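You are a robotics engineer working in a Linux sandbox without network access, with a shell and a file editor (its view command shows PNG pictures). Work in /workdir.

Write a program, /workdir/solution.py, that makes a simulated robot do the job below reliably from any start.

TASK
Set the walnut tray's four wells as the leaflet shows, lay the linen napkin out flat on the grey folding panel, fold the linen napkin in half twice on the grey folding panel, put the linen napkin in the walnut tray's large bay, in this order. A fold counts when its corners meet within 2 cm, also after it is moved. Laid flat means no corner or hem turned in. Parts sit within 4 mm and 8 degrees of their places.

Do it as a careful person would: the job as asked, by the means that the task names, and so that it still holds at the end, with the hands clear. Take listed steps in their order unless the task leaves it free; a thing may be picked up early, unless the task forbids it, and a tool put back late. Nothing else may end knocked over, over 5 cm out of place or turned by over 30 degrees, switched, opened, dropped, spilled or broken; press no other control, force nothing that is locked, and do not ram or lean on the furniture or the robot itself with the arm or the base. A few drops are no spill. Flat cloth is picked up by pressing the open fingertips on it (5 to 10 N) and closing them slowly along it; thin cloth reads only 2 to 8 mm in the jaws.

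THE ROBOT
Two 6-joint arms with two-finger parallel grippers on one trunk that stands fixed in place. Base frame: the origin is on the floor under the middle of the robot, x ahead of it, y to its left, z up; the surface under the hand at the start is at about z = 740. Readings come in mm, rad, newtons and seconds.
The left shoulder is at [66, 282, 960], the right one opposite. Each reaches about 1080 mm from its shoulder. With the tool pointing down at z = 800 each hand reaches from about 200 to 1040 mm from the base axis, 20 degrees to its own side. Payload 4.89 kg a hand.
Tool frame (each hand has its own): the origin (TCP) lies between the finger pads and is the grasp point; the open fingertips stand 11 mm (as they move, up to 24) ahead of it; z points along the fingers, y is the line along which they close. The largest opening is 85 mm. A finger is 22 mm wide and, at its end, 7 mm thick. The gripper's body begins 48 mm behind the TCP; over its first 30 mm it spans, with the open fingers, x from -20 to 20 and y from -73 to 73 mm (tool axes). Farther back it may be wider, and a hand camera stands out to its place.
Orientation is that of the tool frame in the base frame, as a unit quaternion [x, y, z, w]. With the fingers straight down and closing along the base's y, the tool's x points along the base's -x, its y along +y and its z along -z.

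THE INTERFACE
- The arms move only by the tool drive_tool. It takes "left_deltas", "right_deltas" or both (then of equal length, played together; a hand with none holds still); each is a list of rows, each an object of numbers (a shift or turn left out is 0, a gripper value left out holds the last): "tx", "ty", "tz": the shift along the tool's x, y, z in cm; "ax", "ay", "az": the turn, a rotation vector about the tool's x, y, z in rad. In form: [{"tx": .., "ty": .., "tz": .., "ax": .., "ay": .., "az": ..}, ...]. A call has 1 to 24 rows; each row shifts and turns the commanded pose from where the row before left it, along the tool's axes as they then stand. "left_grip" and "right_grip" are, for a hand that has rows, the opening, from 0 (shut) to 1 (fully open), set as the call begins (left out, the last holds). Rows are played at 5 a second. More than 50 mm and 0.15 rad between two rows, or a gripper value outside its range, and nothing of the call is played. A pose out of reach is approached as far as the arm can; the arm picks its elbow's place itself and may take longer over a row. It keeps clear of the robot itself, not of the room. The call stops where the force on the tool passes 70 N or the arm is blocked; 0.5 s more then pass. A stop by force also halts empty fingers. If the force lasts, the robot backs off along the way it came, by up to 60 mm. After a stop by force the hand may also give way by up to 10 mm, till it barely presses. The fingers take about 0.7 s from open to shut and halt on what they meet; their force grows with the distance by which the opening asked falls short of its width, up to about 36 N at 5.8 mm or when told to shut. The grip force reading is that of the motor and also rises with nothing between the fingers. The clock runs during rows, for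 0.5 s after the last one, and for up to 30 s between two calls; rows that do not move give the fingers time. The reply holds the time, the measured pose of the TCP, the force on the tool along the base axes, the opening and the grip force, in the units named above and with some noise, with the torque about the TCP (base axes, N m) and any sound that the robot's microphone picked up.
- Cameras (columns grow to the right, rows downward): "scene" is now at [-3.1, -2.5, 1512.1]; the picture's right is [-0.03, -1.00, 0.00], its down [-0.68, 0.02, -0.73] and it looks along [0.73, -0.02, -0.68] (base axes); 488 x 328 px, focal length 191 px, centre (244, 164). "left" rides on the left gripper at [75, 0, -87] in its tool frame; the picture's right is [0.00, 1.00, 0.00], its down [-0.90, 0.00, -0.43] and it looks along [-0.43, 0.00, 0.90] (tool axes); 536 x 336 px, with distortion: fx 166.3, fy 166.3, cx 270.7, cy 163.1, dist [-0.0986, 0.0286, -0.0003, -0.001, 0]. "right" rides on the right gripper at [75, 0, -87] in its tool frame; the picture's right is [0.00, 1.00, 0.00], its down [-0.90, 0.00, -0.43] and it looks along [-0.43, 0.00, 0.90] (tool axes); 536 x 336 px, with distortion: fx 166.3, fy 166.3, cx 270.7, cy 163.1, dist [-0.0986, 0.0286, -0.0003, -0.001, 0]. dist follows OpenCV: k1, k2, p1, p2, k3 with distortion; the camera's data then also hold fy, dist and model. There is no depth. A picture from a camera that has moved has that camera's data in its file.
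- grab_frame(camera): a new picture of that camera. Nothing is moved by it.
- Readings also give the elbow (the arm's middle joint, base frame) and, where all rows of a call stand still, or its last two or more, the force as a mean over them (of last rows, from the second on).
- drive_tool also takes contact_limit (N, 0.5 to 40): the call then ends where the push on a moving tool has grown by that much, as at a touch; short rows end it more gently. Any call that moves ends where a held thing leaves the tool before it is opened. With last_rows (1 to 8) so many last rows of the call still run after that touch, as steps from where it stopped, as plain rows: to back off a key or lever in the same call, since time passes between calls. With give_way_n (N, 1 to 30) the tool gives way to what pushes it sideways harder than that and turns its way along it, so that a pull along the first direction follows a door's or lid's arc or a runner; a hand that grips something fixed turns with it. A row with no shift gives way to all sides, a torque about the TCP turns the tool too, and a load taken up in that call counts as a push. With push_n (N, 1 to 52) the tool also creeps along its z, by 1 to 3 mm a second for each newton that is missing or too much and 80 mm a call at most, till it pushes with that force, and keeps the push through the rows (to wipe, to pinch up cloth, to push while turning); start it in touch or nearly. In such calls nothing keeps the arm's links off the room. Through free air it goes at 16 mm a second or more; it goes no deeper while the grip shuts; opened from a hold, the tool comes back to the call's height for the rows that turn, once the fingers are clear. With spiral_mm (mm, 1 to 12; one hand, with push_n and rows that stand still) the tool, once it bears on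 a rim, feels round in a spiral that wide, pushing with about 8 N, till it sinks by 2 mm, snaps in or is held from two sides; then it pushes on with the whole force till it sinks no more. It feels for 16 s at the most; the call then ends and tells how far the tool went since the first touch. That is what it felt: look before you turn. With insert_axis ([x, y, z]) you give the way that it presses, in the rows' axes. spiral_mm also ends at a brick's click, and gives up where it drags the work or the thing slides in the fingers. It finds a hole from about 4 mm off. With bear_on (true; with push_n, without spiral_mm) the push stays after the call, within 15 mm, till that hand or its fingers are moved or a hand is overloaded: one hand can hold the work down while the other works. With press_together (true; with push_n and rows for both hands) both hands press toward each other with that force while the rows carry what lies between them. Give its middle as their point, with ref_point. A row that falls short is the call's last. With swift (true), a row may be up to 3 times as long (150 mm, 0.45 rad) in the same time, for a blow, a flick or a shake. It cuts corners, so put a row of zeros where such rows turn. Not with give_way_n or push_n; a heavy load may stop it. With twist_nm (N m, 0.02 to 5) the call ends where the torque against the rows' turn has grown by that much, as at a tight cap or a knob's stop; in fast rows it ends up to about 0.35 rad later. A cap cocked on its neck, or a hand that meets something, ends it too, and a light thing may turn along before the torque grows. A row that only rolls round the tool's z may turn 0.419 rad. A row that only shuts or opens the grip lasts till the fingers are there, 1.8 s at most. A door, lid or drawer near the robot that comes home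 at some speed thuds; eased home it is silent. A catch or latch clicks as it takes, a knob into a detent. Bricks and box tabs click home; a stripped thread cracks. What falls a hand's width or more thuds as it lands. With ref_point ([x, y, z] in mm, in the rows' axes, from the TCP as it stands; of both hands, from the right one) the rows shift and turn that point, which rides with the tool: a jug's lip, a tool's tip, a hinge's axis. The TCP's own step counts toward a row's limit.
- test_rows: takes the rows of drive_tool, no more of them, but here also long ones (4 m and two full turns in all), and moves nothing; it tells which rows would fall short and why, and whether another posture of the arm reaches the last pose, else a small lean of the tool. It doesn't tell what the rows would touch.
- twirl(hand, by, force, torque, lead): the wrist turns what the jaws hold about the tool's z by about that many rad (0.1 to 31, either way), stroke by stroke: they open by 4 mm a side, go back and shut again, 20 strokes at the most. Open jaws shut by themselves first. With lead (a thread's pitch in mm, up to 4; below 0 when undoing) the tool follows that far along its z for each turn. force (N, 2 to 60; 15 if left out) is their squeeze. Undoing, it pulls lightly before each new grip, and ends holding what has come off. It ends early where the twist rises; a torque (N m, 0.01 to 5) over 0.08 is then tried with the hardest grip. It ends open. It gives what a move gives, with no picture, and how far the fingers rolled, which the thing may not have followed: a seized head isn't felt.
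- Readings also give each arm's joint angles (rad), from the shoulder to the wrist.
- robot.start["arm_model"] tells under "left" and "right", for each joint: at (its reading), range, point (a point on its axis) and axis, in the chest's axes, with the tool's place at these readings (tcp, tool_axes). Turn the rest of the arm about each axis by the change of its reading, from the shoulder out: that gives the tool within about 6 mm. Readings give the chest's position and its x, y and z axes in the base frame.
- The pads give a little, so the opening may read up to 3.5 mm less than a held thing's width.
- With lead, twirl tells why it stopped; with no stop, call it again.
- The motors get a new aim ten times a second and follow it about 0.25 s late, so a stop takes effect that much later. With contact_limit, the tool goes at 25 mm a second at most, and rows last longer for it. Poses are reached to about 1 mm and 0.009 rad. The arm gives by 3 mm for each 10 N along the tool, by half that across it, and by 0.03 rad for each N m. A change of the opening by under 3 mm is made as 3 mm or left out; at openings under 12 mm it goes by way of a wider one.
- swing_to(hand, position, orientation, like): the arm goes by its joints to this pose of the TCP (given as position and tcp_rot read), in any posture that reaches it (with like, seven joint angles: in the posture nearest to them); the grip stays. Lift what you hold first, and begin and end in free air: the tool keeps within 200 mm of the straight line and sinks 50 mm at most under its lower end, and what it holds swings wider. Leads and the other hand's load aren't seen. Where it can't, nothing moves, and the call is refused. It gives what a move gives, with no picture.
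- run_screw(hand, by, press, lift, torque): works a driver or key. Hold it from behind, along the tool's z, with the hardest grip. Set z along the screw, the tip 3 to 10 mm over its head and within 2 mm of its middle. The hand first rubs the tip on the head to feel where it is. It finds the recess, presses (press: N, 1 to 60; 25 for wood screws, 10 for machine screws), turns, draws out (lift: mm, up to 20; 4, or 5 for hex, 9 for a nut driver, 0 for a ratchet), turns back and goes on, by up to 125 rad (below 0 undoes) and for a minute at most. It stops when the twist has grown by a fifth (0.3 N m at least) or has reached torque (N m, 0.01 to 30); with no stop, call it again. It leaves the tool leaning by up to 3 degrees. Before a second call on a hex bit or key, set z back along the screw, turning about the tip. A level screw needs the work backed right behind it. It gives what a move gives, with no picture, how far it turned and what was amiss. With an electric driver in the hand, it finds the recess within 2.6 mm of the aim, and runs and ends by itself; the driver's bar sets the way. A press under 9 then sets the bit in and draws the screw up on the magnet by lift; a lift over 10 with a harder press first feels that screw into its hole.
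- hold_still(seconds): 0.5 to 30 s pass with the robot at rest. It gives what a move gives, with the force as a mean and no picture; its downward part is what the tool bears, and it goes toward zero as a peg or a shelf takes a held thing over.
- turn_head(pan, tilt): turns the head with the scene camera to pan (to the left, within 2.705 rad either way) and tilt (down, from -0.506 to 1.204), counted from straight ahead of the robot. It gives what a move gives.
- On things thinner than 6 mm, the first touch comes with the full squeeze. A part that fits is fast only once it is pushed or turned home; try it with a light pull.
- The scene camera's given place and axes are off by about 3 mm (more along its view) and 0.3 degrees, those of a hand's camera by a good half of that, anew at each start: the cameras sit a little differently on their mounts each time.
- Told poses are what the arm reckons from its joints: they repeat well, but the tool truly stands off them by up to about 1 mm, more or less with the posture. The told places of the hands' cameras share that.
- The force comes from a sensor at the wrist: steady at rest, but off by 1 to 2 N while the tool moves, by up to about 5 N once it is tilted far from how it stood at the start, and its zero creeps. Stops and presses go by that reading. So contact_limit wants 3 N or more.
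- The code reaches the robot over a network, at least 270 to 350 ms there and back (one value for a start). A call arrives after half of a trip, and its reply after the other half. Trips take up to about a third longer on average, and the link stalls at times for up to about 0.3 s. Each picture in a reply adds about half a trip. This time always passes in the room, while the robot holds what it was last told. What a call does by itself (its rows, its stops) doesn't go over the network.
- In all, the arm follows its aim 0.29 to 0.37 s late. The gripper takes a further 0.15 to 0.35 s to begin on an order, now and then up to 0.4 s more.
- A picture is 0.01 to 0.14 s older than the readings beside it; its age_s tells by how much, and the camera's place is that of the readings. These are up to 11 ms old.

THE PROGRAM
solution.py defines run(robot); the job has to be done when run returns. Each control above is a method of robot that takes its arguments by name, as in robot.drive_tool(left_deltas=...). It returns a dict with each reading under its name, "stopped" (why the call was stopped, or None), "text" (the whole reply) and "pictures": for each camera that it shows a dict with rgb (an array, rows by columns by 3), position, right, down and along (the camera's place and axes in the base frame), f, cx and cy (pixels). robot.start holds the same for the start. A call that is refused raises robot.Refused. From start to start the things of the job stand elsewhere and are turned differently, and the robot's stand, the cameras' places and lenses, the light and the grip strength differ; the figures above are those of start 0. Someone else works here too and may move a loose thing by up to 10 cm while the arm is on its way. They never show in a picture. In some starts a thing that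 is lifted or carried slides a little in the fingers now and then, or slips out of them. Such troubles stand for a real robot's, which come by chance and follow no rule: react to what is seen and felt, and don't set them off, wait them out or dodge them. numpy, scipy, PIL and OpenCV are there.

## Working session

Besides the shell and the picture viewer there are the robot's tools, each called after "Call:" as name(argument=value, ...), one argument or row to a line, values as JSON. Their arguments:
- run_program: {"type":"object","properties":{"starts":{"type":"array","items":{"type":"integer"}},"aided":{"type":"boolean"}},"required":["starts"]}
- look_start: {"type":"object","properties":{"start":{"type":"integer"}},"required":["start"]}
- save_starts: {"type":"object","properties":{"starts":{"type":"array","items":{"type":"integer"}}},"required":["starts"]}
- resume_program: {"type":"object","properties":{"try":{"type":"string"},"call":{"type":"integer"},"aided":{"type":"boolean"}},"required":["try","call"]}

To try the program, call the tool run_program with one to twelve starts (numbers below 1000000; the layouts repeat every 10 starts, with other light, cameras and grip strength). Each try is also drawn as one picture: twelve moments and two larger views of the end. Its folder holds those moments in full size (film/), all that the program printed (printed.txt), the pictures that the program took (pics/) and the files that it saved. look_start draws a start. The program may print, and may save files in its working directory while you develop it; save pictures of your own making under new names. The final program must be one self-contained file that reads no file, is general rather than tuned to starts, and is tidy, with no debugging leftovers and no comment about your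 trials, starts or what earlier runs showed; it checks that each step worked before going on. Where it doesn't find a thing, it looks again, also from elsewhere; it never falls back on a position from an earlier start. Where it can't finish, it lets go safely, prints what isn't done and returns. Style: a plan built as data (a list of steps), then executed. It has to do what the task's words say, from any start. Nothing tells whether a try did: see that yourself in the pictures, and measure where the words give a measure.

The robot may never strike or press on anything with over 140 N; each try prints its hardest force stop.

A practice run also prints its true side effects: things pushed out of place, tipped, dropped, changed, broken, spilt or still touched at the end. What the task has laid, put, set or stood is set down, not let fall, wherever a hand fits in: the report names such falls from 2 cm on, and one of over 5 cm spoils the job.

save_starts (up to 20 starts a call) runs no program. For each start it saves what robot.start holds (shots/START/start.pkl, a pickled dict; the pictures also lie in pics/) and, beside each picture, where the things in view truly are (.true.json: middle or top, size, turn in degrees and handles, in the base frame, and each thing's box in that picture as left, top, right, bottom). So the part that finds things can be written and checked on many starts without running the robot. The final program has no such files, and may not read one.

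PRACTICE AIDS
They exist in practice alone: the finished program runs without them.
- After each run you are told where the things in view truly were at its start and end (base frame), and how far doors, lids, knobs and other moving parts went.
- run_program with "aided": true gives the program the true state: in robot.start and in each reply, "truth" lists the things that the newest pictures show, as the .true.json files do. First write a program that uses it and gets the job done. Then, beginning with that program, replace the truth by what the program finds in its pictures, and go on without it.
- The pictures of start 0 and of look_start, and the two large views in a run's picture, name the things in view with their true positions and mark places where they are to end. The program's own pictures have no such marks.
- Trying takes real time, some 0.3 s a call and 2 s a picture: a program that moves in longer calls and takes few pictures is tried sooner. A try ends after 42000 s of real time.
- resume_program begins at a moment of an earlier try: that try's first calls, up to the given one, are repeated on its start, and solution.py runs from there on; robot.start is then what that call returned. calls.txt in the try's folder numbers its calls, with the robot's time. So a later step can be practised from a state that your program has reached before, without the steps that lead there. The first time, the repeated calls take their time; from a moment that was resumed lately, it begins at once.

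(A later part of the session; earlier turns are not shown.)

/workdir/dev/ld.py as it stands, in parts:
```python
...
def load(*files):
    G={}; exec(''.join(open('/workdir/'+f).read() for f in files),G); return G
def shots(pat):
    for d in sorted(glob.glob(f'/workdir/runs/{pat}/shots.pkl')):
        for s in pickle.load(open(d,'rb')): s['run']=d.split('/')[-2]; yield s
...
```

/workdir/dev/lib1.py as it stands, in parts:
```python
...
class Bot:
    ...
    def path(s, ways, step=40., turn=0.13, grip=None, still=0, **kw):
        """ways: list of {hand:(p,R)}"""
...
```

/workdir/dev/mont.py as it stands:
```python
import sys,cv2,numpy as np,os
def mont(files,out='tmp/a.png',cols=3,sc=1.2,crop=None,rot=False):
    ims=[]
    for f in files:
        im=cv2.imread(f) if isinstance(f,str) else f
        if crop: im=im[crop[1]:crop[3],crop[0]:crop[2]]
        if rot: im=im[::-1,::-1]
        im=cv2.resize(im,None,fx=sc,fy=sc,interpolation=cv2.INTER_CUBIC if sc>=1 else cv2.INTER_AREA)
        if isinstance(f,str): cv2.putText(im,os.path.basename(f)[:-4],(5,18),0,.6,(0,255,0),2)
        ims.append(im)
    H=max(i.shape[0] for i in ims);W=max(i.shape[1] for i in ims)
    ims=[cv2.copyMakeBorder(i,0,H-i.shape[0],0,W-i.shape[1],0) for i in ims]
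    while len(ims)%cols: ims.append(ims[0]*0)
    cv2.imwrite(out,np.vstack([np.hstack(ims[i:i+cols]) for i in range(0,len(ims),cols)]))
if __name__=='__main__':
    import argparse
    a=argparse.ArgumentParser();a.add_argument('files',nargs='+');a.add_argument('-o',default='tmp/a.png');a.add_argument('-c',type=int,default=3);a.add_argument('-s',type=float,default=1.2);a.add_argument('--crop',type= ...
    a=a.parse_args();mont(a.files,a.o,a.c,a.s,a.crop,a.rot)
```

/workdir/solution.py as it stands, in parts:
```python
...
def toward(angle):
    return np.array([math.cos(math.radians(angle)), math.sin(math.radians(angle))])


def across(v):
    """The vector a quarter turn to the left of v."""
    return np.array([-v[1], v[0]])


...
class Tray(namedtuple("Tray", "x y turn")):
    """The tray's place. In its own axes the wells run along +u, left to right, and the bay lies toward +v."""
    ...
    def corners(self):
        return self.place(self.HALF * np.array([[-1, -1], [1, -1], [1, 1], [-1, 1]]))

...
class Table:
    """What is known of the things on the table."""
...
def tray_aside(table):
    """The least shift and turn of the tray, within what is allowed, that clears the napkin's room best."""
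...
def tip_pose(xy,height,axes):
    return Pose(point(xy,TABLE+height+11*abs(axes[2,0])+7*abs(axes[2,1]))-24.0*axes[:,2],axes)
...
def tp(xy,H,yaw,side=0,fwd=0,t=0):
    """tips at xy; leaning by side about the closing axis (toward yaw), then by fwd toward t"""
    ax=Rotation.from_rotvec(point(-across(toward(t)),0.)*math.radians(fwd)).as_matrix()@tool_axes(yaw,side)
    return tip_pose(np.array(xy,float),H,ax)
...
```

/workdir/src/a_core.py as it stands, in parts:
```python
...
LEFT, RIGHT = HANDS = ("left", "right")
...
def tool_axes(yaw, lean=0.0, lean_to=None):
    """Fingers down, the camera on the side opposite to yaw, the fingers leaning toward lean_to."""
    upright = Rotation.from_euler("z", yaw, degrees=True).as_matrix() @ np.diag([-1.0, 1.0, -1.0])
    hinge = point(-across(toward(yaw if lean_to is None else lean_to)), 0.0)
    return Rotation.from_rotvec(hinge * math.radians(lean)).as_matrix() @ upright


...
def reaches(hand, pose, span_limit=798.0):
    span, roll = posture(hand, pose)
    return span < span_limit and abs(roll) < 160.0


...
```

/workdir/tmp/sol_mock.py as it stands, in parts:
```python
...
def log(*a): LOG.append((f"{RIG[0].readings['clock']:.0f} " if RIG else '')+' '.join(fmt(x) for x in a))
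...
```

View /workdir/tmp/a.png

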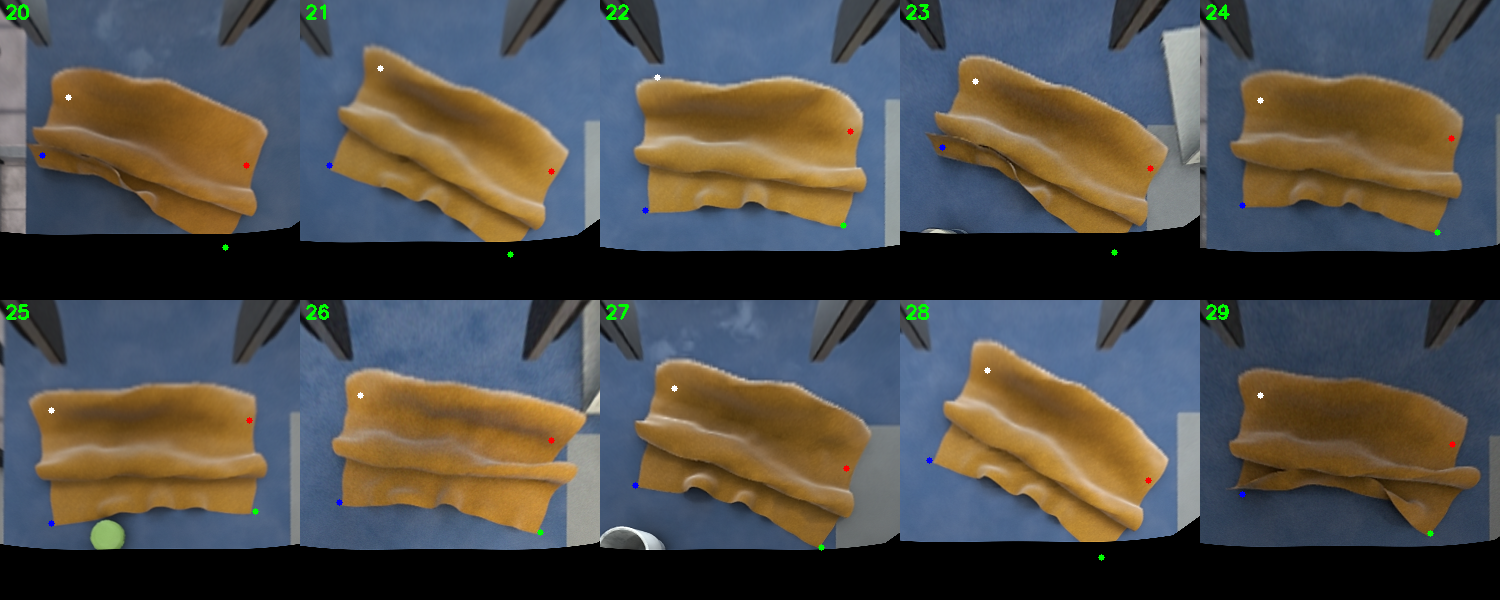

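```bash
cd /workdir; python3 - <<'EOF'
import glob,re,collections
n=0
for d in sorted(glob.glob('runs/02[4-9]_*')+glob.glob('runs/03[0-35]_*')):
    try: L=open(d+'/log.txt').read().split('\n')
    except: continue
    n+=1; pre=[]
    for l in L:
        if ' a3 ' in l: break
        pre.append(l)
    sl=[l for l in pre if ' slid ' in l]; pu=[l for l in pre if ' pulled ' in l]; pf=[l for l in pre if 'pinch -> False' in l]; st=[l for l in pre if 'STOP' in l]
    a3=[l for l in L if ' a3 ' in l]; op=float(re.search(r'\]\] ([\d.]+)',a3[0]).group(1)) if a3 else 0
    if len(sl)!=1 or len(pu)!=1 or pf or st or op<.93: print(d[5:],len(sl),len(pu),len(pf),[s[:70] for s in st],op)
print(n)
EOF
grep -h -E ' start | slid | pulled |w0| hang ' runs/035_start60[04]/log.txt | cut -c1-90 | grep -v '^1[0-9][0-9]\|^2[0-9][0-9]'; python3 dev/mont.py runs/035_start60{0,4}/v_a0_left.png runs/035_start60{0,4}/v_a1_left.png -c 2 -s 1
```

```text
024_start129 1 1 0 [] 0.88
024_start130 1 1 0 [] 0.84
024_start159 1 1 0 [] 0.88
025_start124 0 0 1 [] 0
026_start174 1 1 0 [] 0.9
028_start240 1 1 0 [] 0.92
107
23 start [[986,214,741],[872,244,742],[1000,499,777],[1082,463,741]] 0.45 779.0 d [118, 28
36 slid [[983,105,741],[891,-36,741],[826,273,741],[989,355,741]] 0.68 770.0 d [168, 316, 
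55 pulled [[957,-106,741],[879,-234,756],[787,51,741],[957,142,741]] 0.66 770.0 d [151, 30
65 w0 272.0 15.4
73 hang [[883,-253,813],[898,-223,1092],[900,74,1083],[898,49,795]] 0.12 1097.0 d [281, 29
77 hang [[1004,-255,780],[1004,-225,1058],[1010,73,1049],[1018,49,765]] 0.11 1063.0 d [280
24 start [[999,182,741],[868,201,742],[905,474,741],[1053,450,741]] 0.48 782.0 d [132, 275
37 slid [[988,98,741],[886,-29,742],[826,273,741],[989,353,741]] 0.66 767.0 d [163, 308, 1
57 pulled [[952,-81,741],[878,-236,748],[779,55,741],[933,148,741]] 0.65 766.0 d [172, 307
68 w0 279.3 16.7
75 hang [[893,-235,793],[899,-224,1083],[899,72,1083],[883,64,800]] 0.11 1094.0 d [290, 29
79 hang [[1015,-234,760],[1008,-225,1051],[1011,73,1050],[1021,70,769]] 0.12 1059.0 d [291
```

View /workdir/tmp/a.png

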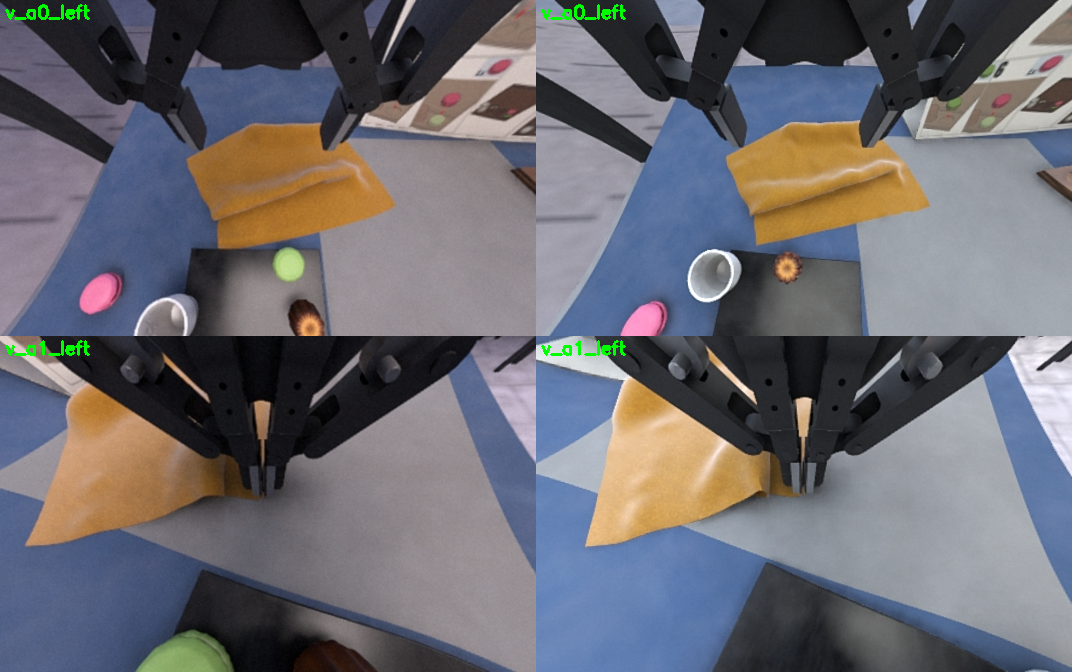

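```bash
cd /workdir; grep -h "bite" runs/035_start6{00,04,24}/log.txt; python3 dev/mont.py runs/035_start6{00,20}/v_c1_right.png runs/035_start6{00,24}/v_c2_right.png runs/035_start6{00,04}/v_d1_right.png -c 2 -s 1; cat > tmp/g.py <<'EOF'
import sys,json,glob; sys.path.insert(0,'/workdir')
from solution import *
for n in range(10):
    T={t['name']:t for t in json.load(open(glob.glob(f'/workdir/shots/{n}/pics/*scene*.true.json')[0]))['things']}
    t=T['walnut tray']; tray=Tray(*t['centre'][:2],t['yaw']); py=T['grey folding panel']['top'][1]; s=T['slate platter']
    tb=Table(None); tb.panel=(np.array([620,py-210.]),np.array([1040,py+210.])); tb.tray=tb.tray_at_first=tray; g=tray_aside(tb)
    u=toward(s['yaw']); sc=np.array([np.array(s['centre'][:2])+a*s['size'][0]/2*u+b*s['size'][1]/2*across(u) for a in(-1,1) for b in(-1,1)])
    c=tray.corners(); k=np.argmax(c[:,1]); c2=g.corners(); k2=np.argmax(c2[:,1])
    print(n,'left',py+210,'tray',np.round(tray),'corner',c[k].round(),'aside',np.round(g),c2[k2].round(),'free',round(py+210-c2[k2][1]),'slate right',sc[np.argsort(sc[:,1])[:2]].round().tolist(),'far',sc[:,0].max().round())
EOF
python3 tmp/g.py
```

```text
207 bite 16.5 off ((788.1 13.1 755.7) (788.9 -114.1 756.4)) 788.5
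216 bite 15.5 off ((787.6 9.2 761.0) (791.3 -117.4 755.6)) 792.0
203 bite 9.0 off ((792.9 8.3 774.7) (794.9 -118.5 771.4)) 804.5Traceback (most recent call last):
  File "/workdir/tmp/g.py", line 6, in <module>
    tb=Table(None); tb.panel=(np.array([620,py-210.]),np.array([1040,py+210.])); tb.tray=tb.tray_at_first=tray; g=tray_aside(tb)
                                                                                                                  ~~~~~~~~~~^^^^
  File "/workdir/solution.py", line 993, in w
    r=f(*a,**k); rd=RIG[0].readings
                    ~~~^^^
IndexError: list index out of range
```

View /workdir/tmp/a.png

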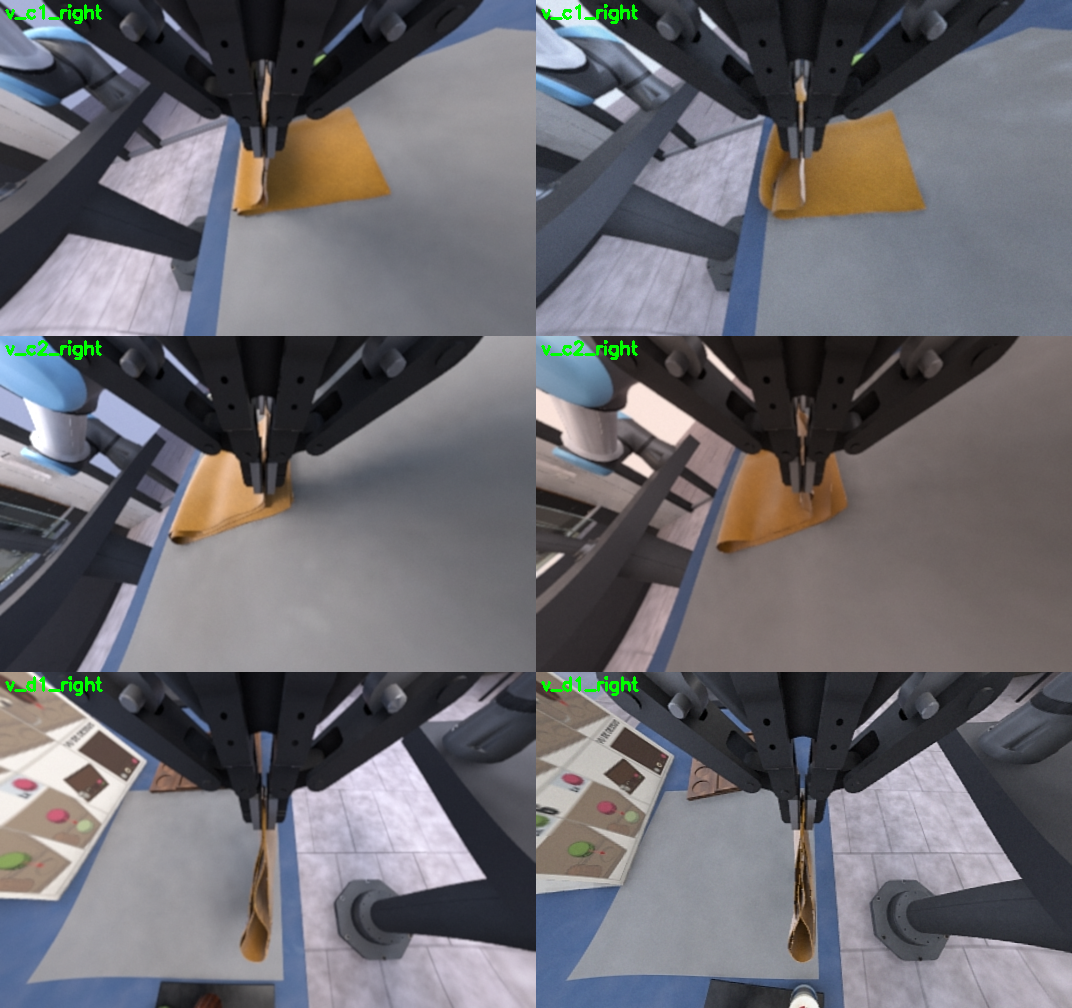

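```bash
cd /workdir; cat src/a_core.py src/b_see.py src/c_serve.py > tmp/pure.py; sed -i "s#sys.path.insert(0,'/workdir')#sys.path.insert(0,'/workdir/tmp')#; s/from solution/from pure/" tmp/g.py; python3 tmp/g.py; cat > tmp/r.py <<'EOF'
import sys; sys.path.insert(0,'/workdir')
from solution import *
for y in (-19,-5,20,60):
  for x,H in ((1010,305),(1000,290),(980,290),(900,258)):
    r=[]
    for to in (0,-15,-30):
      ls=[l for l in range(0,80) if reaches(LEFT,tip_pose(np.array([x,y]),H,tool_axes(-90,l,to)))]
      r.append(ls[0] if ls else None)
    print('left',x,y,H,r)
for y in (-20,-50,-80):
  print('rightA',y,[ [l for l in range(0,80) if reaches(RIGHT,tip_pose(np.array([x,y]),0,tool_axes(100,l,100)))][:1] for x in (800,850,880,900)])
for y in (-270,-245,-200,-160,-20,0,40,60):
  print('fold1',y,[[l for l in range(0,60) if reaches(h,tp((x,y),H,0,l))][:1] for h,x in((LEFT,658),(RIGHT,943)) for H in(0,160)])
EOF
python3 tmp/r.py
```

```text
0 left 110.0 tray [ 814. -429.   92.] corner [ 963. -296.] aside [ 814. -429.   92.] [ 963. -296.] free 406 slate right [[825.0, 115.0], [635.0, 115.0]] far 825.0
1 left 10.0 tray [ 846. -443.  -48.] corner [ 875. -245.] aside [ 846. -487.  -73.] [ 956. -320.] free 330 slate right [[806.0, 10.0], [616.0, 23.0]] far 820.0
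2 left 10.0 tray [ 864. -445.  147.] corner [ 841. -246.] aside [ 864. -489.  172.] [ 759. -319.] free 329 slate right [[624.0, 26.0], [814.0, 30.0]] far 814.0
3 left 110.0 tray [ 772. -373. -165.] corner [ 856. -191.] aside [ 772. -405. -165.] [ 856. -223.] free 333 slate right [[810.0, 130.0], [620.0, 130.0]] far 810.0
4 left 110.0 tray [ 831. -428.  103.] corner [ 952. -269.] aside [ 831. -428.  103.] [ 952. -269.] free 379 slate right [[802.0, 112.0], [613.0, 129.0]] far 819.0
5 left 10.0 tray [ 811. -616.  164.] corner [ 730. -433.] aside [ 811. -616.  164.] [ 730. -433.] free 443 slate right [[624.0, 19.0], [814.0, 23.0]] far 814.0
6 left 10.0 tray [ 848. -434.  -95.] corner [ 706. -293.] aside [ 848. -462.  -95.] [ 706. -321.] free 331 slate right [[630.0, 8.0], [820.0, 12.0]] far 820.0
7 left 10.0 tray [ 810. -435.  -41.] corner [ 814. -235.] aside [ 810. -479.  -66.] [ 899. -299.] free 309 slate right [[804.0, 34.0], [614.0, 47.0]] far 818.0
8 left 160.0 tray [ 816. -458.  109.] corner [ 920. -287.] aside [ 816. -458.  109.] [ 920. -287.] free 447 slate right [[825.0, 172.0], [635.0, 172.0]] far 825.0
9 left 160.0 tray [ 842. -484.  113.] corner [ 934. -306.] aside [ 842. -484.  113.] [ 934. -306.] free 466 slate right [[819.0, 161.0], [630.0, 167.0]] far 826.0
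left 1010 -19 305 [56, 49, 48]
left 1000 -19 290 [51, 45, 44]
left 980 -19 290 [44, 39, 39]
left 900 -19 258 [22, 20, 20]
left 1010 -5 305 [53, 47, 46]
left 1000 -5 290 [48, 43, 42]
left 980 -5 290 [42, 38, 37]
left 900 -5 258 [21, 19, 19]
left 1010 20 305 [48, 43, 43]
left 1000 20 290 [44, 40, 39]
left 980 20 290 [38, 35, 35]
left 900 20 258 [18, 17, 16]
left 1010 60 305 [42, 39, 39]
left 1000 60 290 [38, 36, 36]
left 980 60 290 [33, 31, 31]
left 900 60 258 [14, 13, 13]
rightA -20 [[0], [0], [5], [25]]
rightA -50 [[0], [0], [0], [12]]
rightA -80 [[0], [0], [0], [0]]
fold1 -270 [[3], [10], [0], [3]]
fold1 -245 [[0], [4], [0], [4]]
fold1 -200 [[0], [0], [1], [6]]
fold1 -160 [[0], [0], [4], [9]]
fold1 -20 [[0], [0], [16], [21]]
fold1 0 [[0], [0], [19], [23]]
fold1 40 [[0], [0], [25], [29]]
fold1 60 [[0], [0], [28], [32]]
```

```bash
cd /workdir; cat > tmp/s.py <<'EOF'
import glob,re,json,numpy as np,pickle
np.set_printoptions(precision=1,suppress=True,linewidth=150)
R={}
for d in sorted(glob.glob('runs/03[235]_*')):
    L=open(d+'/log.txt').read().split('\n')
    for i,l in enumerate(L):
        m=re.match(r'\d+ (a3|a4|a5|b4|c4|d4) (\[\[.*?\]\])',l)
        if m and 'seen' in L[i+1]:
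            q=re.findall(r'\[\[.*?\]\]',L[i+1]); R.setdefault(m.group(1),[]).append((d[5:],np.array(json.loads(m.group(2)))[:,:2],np.array(json.loads(q[0])),np.array(json.loads(q[1]))))
n=lambda a:np.linalg.norm(a,axis=-1)
for k in('a3','a4','a5'):
    X=[r for r in R[k] if not r[0].startswith('032')]
    T,Q,Ln=(np.array([r[i] for r in X]) for i in(1,2,3))
    print(k,len(X),'Q-T',(Q-T).mean(0).ravel(),(Q-T).std(0).ravel()); print('   Ln-T',(Ln-T).mean(0).ravel(),(Ln-T).std(0).ravel()); print('   deficit mean',n(Q-Ln).mean(0),'max',n(Q-Ln).max(0),'sides',n(Q-np.roll(Q,-1,1)).min(0),n(Q-np.roll(Q,-1,1)).max(0))
print([ (r[0],n(r[2]-r[3]),n(r[2]-np.roll(r[2],-1,0))) for r in R['a5'] if '524' in r[0]])
X=R['b4']; S=np.array([n(r[2]-np.roll(r[2],-1,0)) for r in X]); print('b4',np.percentile(S,[0,10,50,90,100],axis=0)); print([(r[0],s) for r,s in zip(X,S) if s[1]>165 or s[3]>165])
for r in R['c4']+R['d4']:
    if r[0].startswith('035'): print(r[0],n(r[2]-np.roll(r[2],-1,0)),n(r[3]-np.roll(r[3],-1,0)),n(r[2]-r[3]))
for s in pickle.load(open('runs/033_start560/shots.pkl','rb')): print(s['tag'],round(s['t']),s['truth']['walnut tray']['centre'][:2],end='; ')
EOF
python3 tmp/s.py; python3 dev/mont.py $(for i in 0 1 2 3 4 5 6 7 8 9; do ls shots/$i/pics/*right.png; done) -c 5 -s .55
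```

```text
a3 20 Q-T [-2.6  0.8  2.5 -0.8  3.8  0.4 -3.8 -2.8] [2.4 1.  1.1 1.5 0.6 1.  1.1 0.9]
   Ln-T [ 1.1  2.3 -3.5 -2.9 -7.2 -1.6 -2.6  3.5] [2.2 0.8 4.5 2.4 1.1 1.  1.5 1.3]
   deficit mean [ 4.2  7.9 11.3  6.4] max [ 9.1 12.  12.6  8.1] sides [288.1 304.2 292.3 300. ] [298.2 313.  300.5 307. ]
a4 20 Q-T [-2.6  0.9  2.4  2.1  2.8 -1.6 -3.9 -2.9] [2.1 1.2 0.8 0.9 0.8 0.7 1.4 0.8]
   Ln-T [ 1.1  2.8  1.9 -2.5 -1.6 -1.1 -2.8  2.8] [2.1 0.8 2.8 1.5 1.1 0.8 1.2 1. ]
   deficit mean [4.3 5.2 4.5 5.8] max [7.1 9.2 6.  7.3] sides [293.1 303.  299.3 300. ] [306.2 308.  304.4 306. ]
a5 20 Q-T [-3.8  1.2  2.2  2.4  2.3 -1.9 -4.8 -2.9] [3.4 1.  0.9 0.8 1.  1.  2.1 1.7]
   Ln-T [-1.8  3.8 -0.4 -0.6 -0.3 -2.8 -2.9  3.3] [1.9 1.  1.4 0.8 0.7 0.8 1.3 1.1]
   deficit mean [3.9 4.  2.9 6.7] max [ 8.1  5.7  4.1 10. ] sides [295.  309.  300.1 300. ] [308.2 312.  308.2 308. ]
[('032_start524', array([5. , 5.4, 3.6, 6. ]), array([296.1, 309. , 302. , 302. ]))]
b4 [[299.  151.  299.  150. ]
 [308.  151.2 313.  151. ]
 [311.  154.2 316.  152. ]
 [313.  155.1 318.8 153.1]
 [314.  164.8 321.2 155. ]]
[]
035_start600 [153.5 161.3 153.1 154.3] [156.  155.2 156.2 165.2] [11.   5.   2.8  1. ]
035_start604 [153.3 162.2 152.  155.2] [156.  159.2 157.  161.1] [6.  5.  3.2 2. ]
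035_start610 [126. 162. 127. 162.] [127. 162. 128. 159.] [2.8 1.  0.  1.4]
035_start614 [132. 163. 130. 161.] [133. 162. 134. 160.] [3.6 2.  1.  4.1]
035_start620 [148.  163.2 141.7 149. ] [156.5 158.4 162.4 158.9] [ 9.5  5.8  2.8 19. ]
035_start624 [143.8 162.3 145.1 165.2] [167.1 163.3 150.6 171.1] [21.8  3.6  4.2  3.6]
035_start630 [127.6 238.5 100.2 185.4] [145.1 246.4 113.4 187. ] [ 2.2 16.4  6.1  7.3]
035_start634 [135. 167. 133. 163.] [138.1 165.  136.  160. ] [4.2 1.  1.4 4. ]
035_start600 [167.4 155.3 167.2 152.3] [175.5 167.  159.2 162.8] [6.1 9.9 5.8 6.4]
035_start604 [164.6 154.6 169.1 156.7] [169.6 162.2 161.8 164. ] [6.7 4.1 4.5 5.4]
035_start610 [161.7 169.1 145.7 168.4] [163.4 177.7 170.3 166.2] [ 2.2  4.  21.4  4. ]
035_start614 [158.1 164.  152.1 167.7] [163.5 174.  162.1 166.1] [ 3.2  3.6 13.4  1. ]
035_start624 [180.  161.4 169.6 145.3] [181.5 173.4 166.5 162.3] [14.   9.5  4.1  3.6]
035_start634 [157.8 166.9 153.1 168.3] [165.1 177.6 159.2 165.7] [ 4.   6.4 10.8  1.4]
overviews 4 [814.0, -429.0]; overviews 6 [814.0, -429.0]; overviews 8 [814.0, -429.0]; survey 12 [814.0, -429.0]; survey 18 [814.0, -429.0]; topview 103 [814.0, -429.0]; topview 118 [814.0, -429.0]; topview 135 [814.0, -429.0]; topview 174 [814.0, -429.0]; topview 228 [814.0, -429.0]; topview 293 [861.0, -464.0]; 
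```

View /workdir/tmp/a.png

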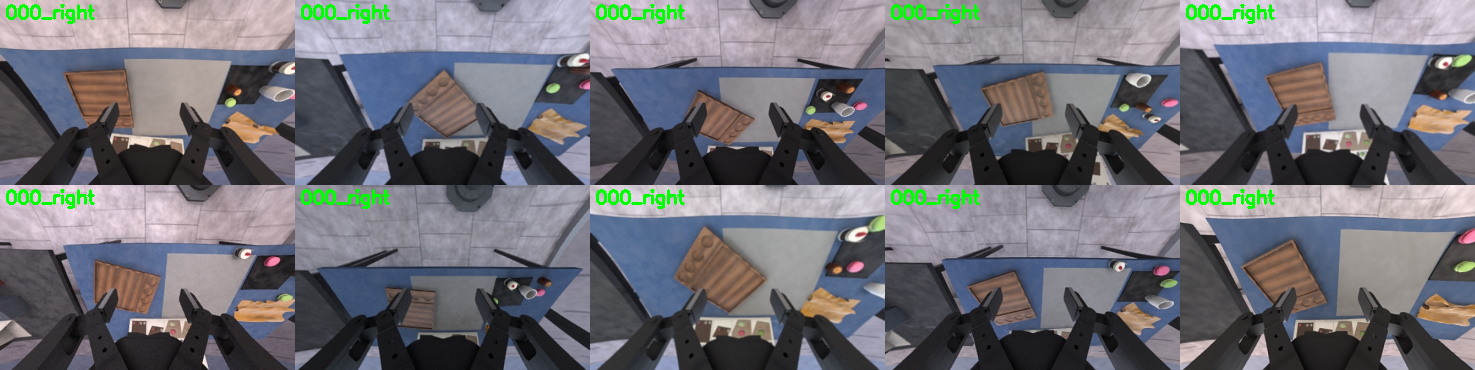

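```bash
cd /workdir && wc -l src/*.py dev/*.py && cat src/a_core.py
```

```text
   255 src/a_core.py
   248 src/b_see.py
   408 src/c_serve.py
    42 src/e_main.py
    52 dev/aid.py
    18 dev/e1.py
    20 dev/e10.py
    20 dev/e11.py
    25 dev/e2.py
    38 dev/e3.py
    15 dev/e4.py
    31 dev/e5.py
    13 dev/e6.py
    13 dev/e7.py
    22 dev/e8.py
    39 dev/e9.py
    56 dev/f1.py
    13 dev/f2.py
    13 dev/g1.py
    20 dev/g2.py
    18 dev/k1.py
    10 dev/ld.py
    68 dev/lib0.py
   159 dev/lib1.py
   115 dev/m0.py
    55 dev/m1.py
    45 dev/m2.py
    73 dev/m3.py
    65 dev/m4.py
    61 dev/m5.py
    73 dev/m6.py
    22 dev/m7.py
    63 dev/m8.py
    42 dev/mock.py
    18 dev/mont.py
   124 dev/n0.py
    10 dev/n1.py
    14 dev/t1.py
    30 dev/t2.py
    24 dev/t3.py
    23 dev/t4.py
    10 dev/t5.py
    30 dev/t6.py
    11 dev/t7.py
    14 dev/wrap.py
  2538 total
"""Plate a cafe gourmand: desserts into the tray's wells, then a twice-folded napkin into its bay.

Lengths are in mm, angles in degrees, all in the robot's base frame.
"""
import itertools
import math
from collections import namedtuple

import cv2
import numpy as np
from scipy import ndimage, optimize
from scipy.spatial.transform import Rotation

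LEFT, RIGHT = HANDS = ("left", "right")
TABLE = 740.0
UP = np.array([0.0, 0.0, 1.0])
FULLY_OPEN = 85.0
FARTHEST = 1000.0
CAMERA_ON_TOOL = np.array([75.0, 0.0, -87.0])
GRIPPER_COLOUR = np.array([1.01, 1.0, 1.04])
SHOULDER = {LEFT: np.array([60.0, 420.0, 960.0]), RIGHT: np.array([60.0, -420.0, 960.0])}
REST = {LEFT: (600.0, 400.0, 980.0), RIGHT: (600.0, -480.0, 980.0)}


class Trouble(Exception):
    """A step did not work."""


# ---------------------------------------------------------------- geometry

Pose = namedtuple("Pose", "at axes")


def unit(v):
    return np.asarray(v, float) / np.linalg.norm(v)


def heading(v):
    return math.degrees(math.atan2(v[1], v[0]))


def toward(angle):
    return np.array([math.cos(math.radians(angle)), math.sin(math.radians(angle))])


def across(v):
    """The vector a quarter turn to the left of v."""
    return np.array([-v[1], v[0]])


def wrapped(angle):
    return (angle + 180.0) % 360.0 - 180.0


def gap(a, b):
    return float(np.linalg.norm(np.asarray(a, float)[:2] - np.asarray(b, float)[:2]))


def point(xy, z):
    """Points with the x and y of xy at the height z."""
    xy = np.asarray(xy, float)[..., :2]
    return np.concatenate([xy, np.broadcast_to(z, xy.shape[:-1])[..., None]], -1)


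def tool_axes(yaw, lean=0.0, lean_to=None):
    """Fingers down, the camera on the side opposite to yaw, the fingers leaning toward lean_to."""
    upright = Rotation.from_euler("z", yaw, degrees=True).as_matrix() @ np.diag([-1.0, 1.0, -1.0])
    hinge = point(-across(toward(yaw if lean_to is None else lean_to)), 0.0)
    return Rotation.from_rotvec(hinge * math.radians(lean)).as_matrix() @ upright


def finger_length(opening):
    """How far the fingertips stand ahead of the TCP."""
    return 24.0 - 13.0 * (opening / FULLY_OPEN) ** 2.6


def posture(hand, pose):
    """The span from shoulder to wrist and the roll of the last joint that a pose asks for."""
    along = pose.axes[:, 2]
    wrist = pose.at - 242.0 * along - SHOULDER[hand]
    swing = math.degrees(math.asin(min(1.0, 134.0 / math.hypot(wrist[0], wrist[1]))))
    side = point(across(toward(heading(wrist) + (swing if hand == LEFT else -swing))), 0.0)
    link = unit(np.cross(along, side))
    ahead = -pose.axes[:, 0]
    roll = math.degrees(math.atan2(np.cross(link, ahead) @ -along, link @ ahead))
    return float(np.linalg.norm(wrist - side * (wrist @ side) - 100.0 * link)), roll


def reaches(hand, pose, span_limit=798.0):
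    span, roll = posture(hand, pose)
    return span < span_limit and abs(roll) < 160.0


def vantage(hand, xy, z, yaw):
    """A pose with the camera over xy and about that yaw; short of xy where the arm does not reach."""
    inward = unit(SHOULDER[hand][:2] - xy[:2])
    for short in np.arange(0.0, 600.0, 15.0):
        for turn in sorted(range(-170, 181, 10), key=abs):
            axes = tool_axes(yaw + turn)
            pose = Pose(point(xy[:2] + short * inward, z) - axes @ CAMERA_ON_TOOL, axes)
            if reaches(hand, pose) and pose.at[0] < FARTHEST:
                return pose
    raise Trouble("no place to look from")


def raised(pose, by):
    return Pose(pose.at + by * UP, pose.axes)


def at_height(pose, z):
    return Pose(point(pose.at, z), pose.axes)


# ---------------------------------------------------------------- the robot

def white_balanced(rgb):
    """A hand camera's picture without its colour cast, judged by the gripper's body at the lower edge."""
    middle = rgb.shape[1] // 2
    body = rgb[-45:-5, middle - 28:middle + 28].mean(axis=(0, 1)) / GRIPPER_COLOUR
    return rgb * np.clip((body[1] / body) ** 0.8, 0.8, 1.25).astype(np.float32)


class View:
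    """One picture with the camera that took it."""

    def __init__(self, picture, shift=(0.0, 0.0, 0.0)):
        self.rgb = white_balanced(np.asarray(picture["rgb"], np.float32))
        self.origin = np.array(picture["position"], float) + shift
        self.axes = np.array([picture["right"], picture["down"], picture["along"]], float)
        self.focal = np.array([picture["f"], picture.get("fy") or picture["f"]])
        self.centre = np.array([picture["cx"], picture["cy"]], float)
        self.dist = np.zeros(5) if picture.get("dist") is None else np.array(picture["dist"], float)

    def pixels(self, points):
        local = (np.asarray(points, float) - self.origin) @ self.axes.T
        x, y = np.moveaxis(local[..., :2] / np.maximum(local[..., 2:], 1e-3), -1, 0)
        r2 = np.minimum(x * x + y * y, 25.0)
        k1, k2, p1, p2, k3 = self.dist
        radial = 1 + r2 * (k1 + r2 * (k2 + r2 * k3))
        bent = np.stack([x * radial + 2 * p1 * x * y + p2 * (r2 + 2 * x * x),
                         y * radial + 2 * p2 * x * y + p1 * (r2 + 2 * y * y)], -1)
        return bent * self.focal + self.centre


class Rig:
    """The two arms and their cameras."""

    def __init__(self, robot):
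        self.robot = robot
        self.readings = robot.start
        self.mount_error = {hand: np.zeros(3) for hand in HANDS}

    def pose(self, hand):
        return Pose(np.array(self.readings[hand + "_position"], float),
                    Rotation.from_quat(self.readings[hand + "_tcp_rot"]).as_matrix())

    def opening(self, hand):
        return self.readings[hand + "_opening"]

    def squeeze(self, hand):
        return self.readings[hand + "_gripper_force"]

    def force(self, hand):
        return np.array(self.readings[hand + "_contact_force"], float)

    def _play(self, rows, grip, how):
        """Play rows for one or both hands; gives the reason for a stop, or None."""
        count = len(next(iter(rows.values())))
        for first in range(0, count, 24):
            call = {hand + "_deltas": rows[hand][first:first + 24] for hand in rows}
            if grip is not None and first == 0:
                call.update({hand + "_grip": min(grip / FULLY_OPEN, 1.0) for hand in rows})
            self.readings = self.robot.drive_tool(**call, **how)
            if self.readings["stopped"]:
                return self.readings["stopped"]
        return None

    @staticmethod
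    def _turn(hand, start, end):
        """The turn between two poses, the way round that keeps the last joint within its range."""
        turn = Rotation.from_matrix(start.axes.T @ end.axes).as_rotvec()
        if abs(posture(hand, end)[1] - posture(hand, start)[1] + math.degrees(turn[2])) > 180.0:
            turn = turn - 2 * math.pi * unit(turn)
        return turn

    def _waypoints(self, stations, step):
        """Straight lines from where the hands are through the stations, cut into rows."""
        points = [{hand: self.pose(hand) for hand in stations[0]}]
        for station in stations:
            here = points[-1]
            turns = {hand: self._turn(hand, here[hand], station[hand]) for hand in here}
            count = math.ceil(max(max(np.linalg.norm(station[hand].at - here[hand].at) / step,
                                      np.linalg.norm(turns[hand]) / 0.145, 1.0) for hand in here))
            points += [{hand: Pose(at + share * (station[hand].at - at),
                                   axes @ Rotation.from_rotvec(share * turns[hand]).as_matrix())
                        for hand, (at, axes) in here.items()} for share in np.arange(1, count + 1) / count]
        return points

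    @staticmethod
    def _row(start, end):
        turn = Rotation.from_matrix(start.axes.T @ end.axes).as_rotvec()
        values = [*(start.axes.T @ (end.at - start.at) / 10.0), *turn]
        return dict(zip(("tx", "ty", "tz", "ax", "ay", "az"), map(float, values)))

    def follow(self, stations, step=45.0, grip=None, settle=0, holds=lambda: True, **how):
        """Go through stations, each a {hand: pose}, in rows of at most step mm. Gives the reason for a stop, or None.

        The robot also stops when something merely brushes off the fingers; the move then goes on if holds() says so.
        """
        for _ in range(5):
            points = self._waypoints(stations, step)
            rows = {hand: [self._row(a[hand], b[hand]) for a, b in zip(points, points[1:])] + [{}] * settle
                    for hand in points[0]}
            stop = self._play(rows, grip, how)
            if not stop or "left the tool" not in stop or not holds():
                break
            off = [sum(np.linalg.norm(list(self._row(self.pose(hand), pose).values()) * np.repeat([1.0, 10.0], 3))
                       for hand, pose in there.items()) for there in points[:-1]]
            stations, step = points[int(np.argmin(off)) + 1:], step + 0.1
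        return stop

    def move(self, hand, *poses, **how):
        return self.follow([{hand: pose} for pose in poses], **how)

    def stay(self, hands, rows, grip=None, **how):
        return self._play({hand: [{}] * rows for hand in hands}, grip, how)

    def travel(self, goals, clear=880.0, **how):
        """Take empty hands to {hand: pose}, crossing no lower than the height clear."""
        def lifted(poses):
            return {hand: at_height(pose, max(pose.at[2], clear)) for hand, pose in poses.items()}
        here = {hand: self.pose(hand) for hand in goals}
        if min(pose.at[2] for pose in here.values()) < clear - 30.0:
            self.follow([lifted(here)])
        low = min(pose.at[2] for pose in goals.values()) < clear
        stop = self.follow([lifted(goals), goals] if low else [goals], **how)
        if stop:
            raise Trouble(f"the arm was stopped on its way: {stop}")

    def rest(self, *hands):
        away = {hand: Pose(np.array(REST[hand]), tool_axes(0.0)) for hand in hands
                if np.linalg.norm(self.pose(hand).at - REST[hand]) > 20.0}
        if away:
            self.travel(away, grip=FULLY_OPEN)

    def picture(self, hand):
        return self.robot.grab_frame(camera=hand)["pictures"][hand]

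    def view(self, hand):
        return View(self.picture(hand), self.pose(hand).axes @ self.mount_error[hand])

    def look_down(self, hand, xy, z, yaw=0.0):
        """Bring the hand's camera to the height z over xy, or as near to that as it gets, and take a view."""
        self.travel({hand: vantage(hand, xy, z, yaw)}, clear=min(z - 90.0, 880.0), grip=FULLY_OPEN)
        return self.view(hand)
```

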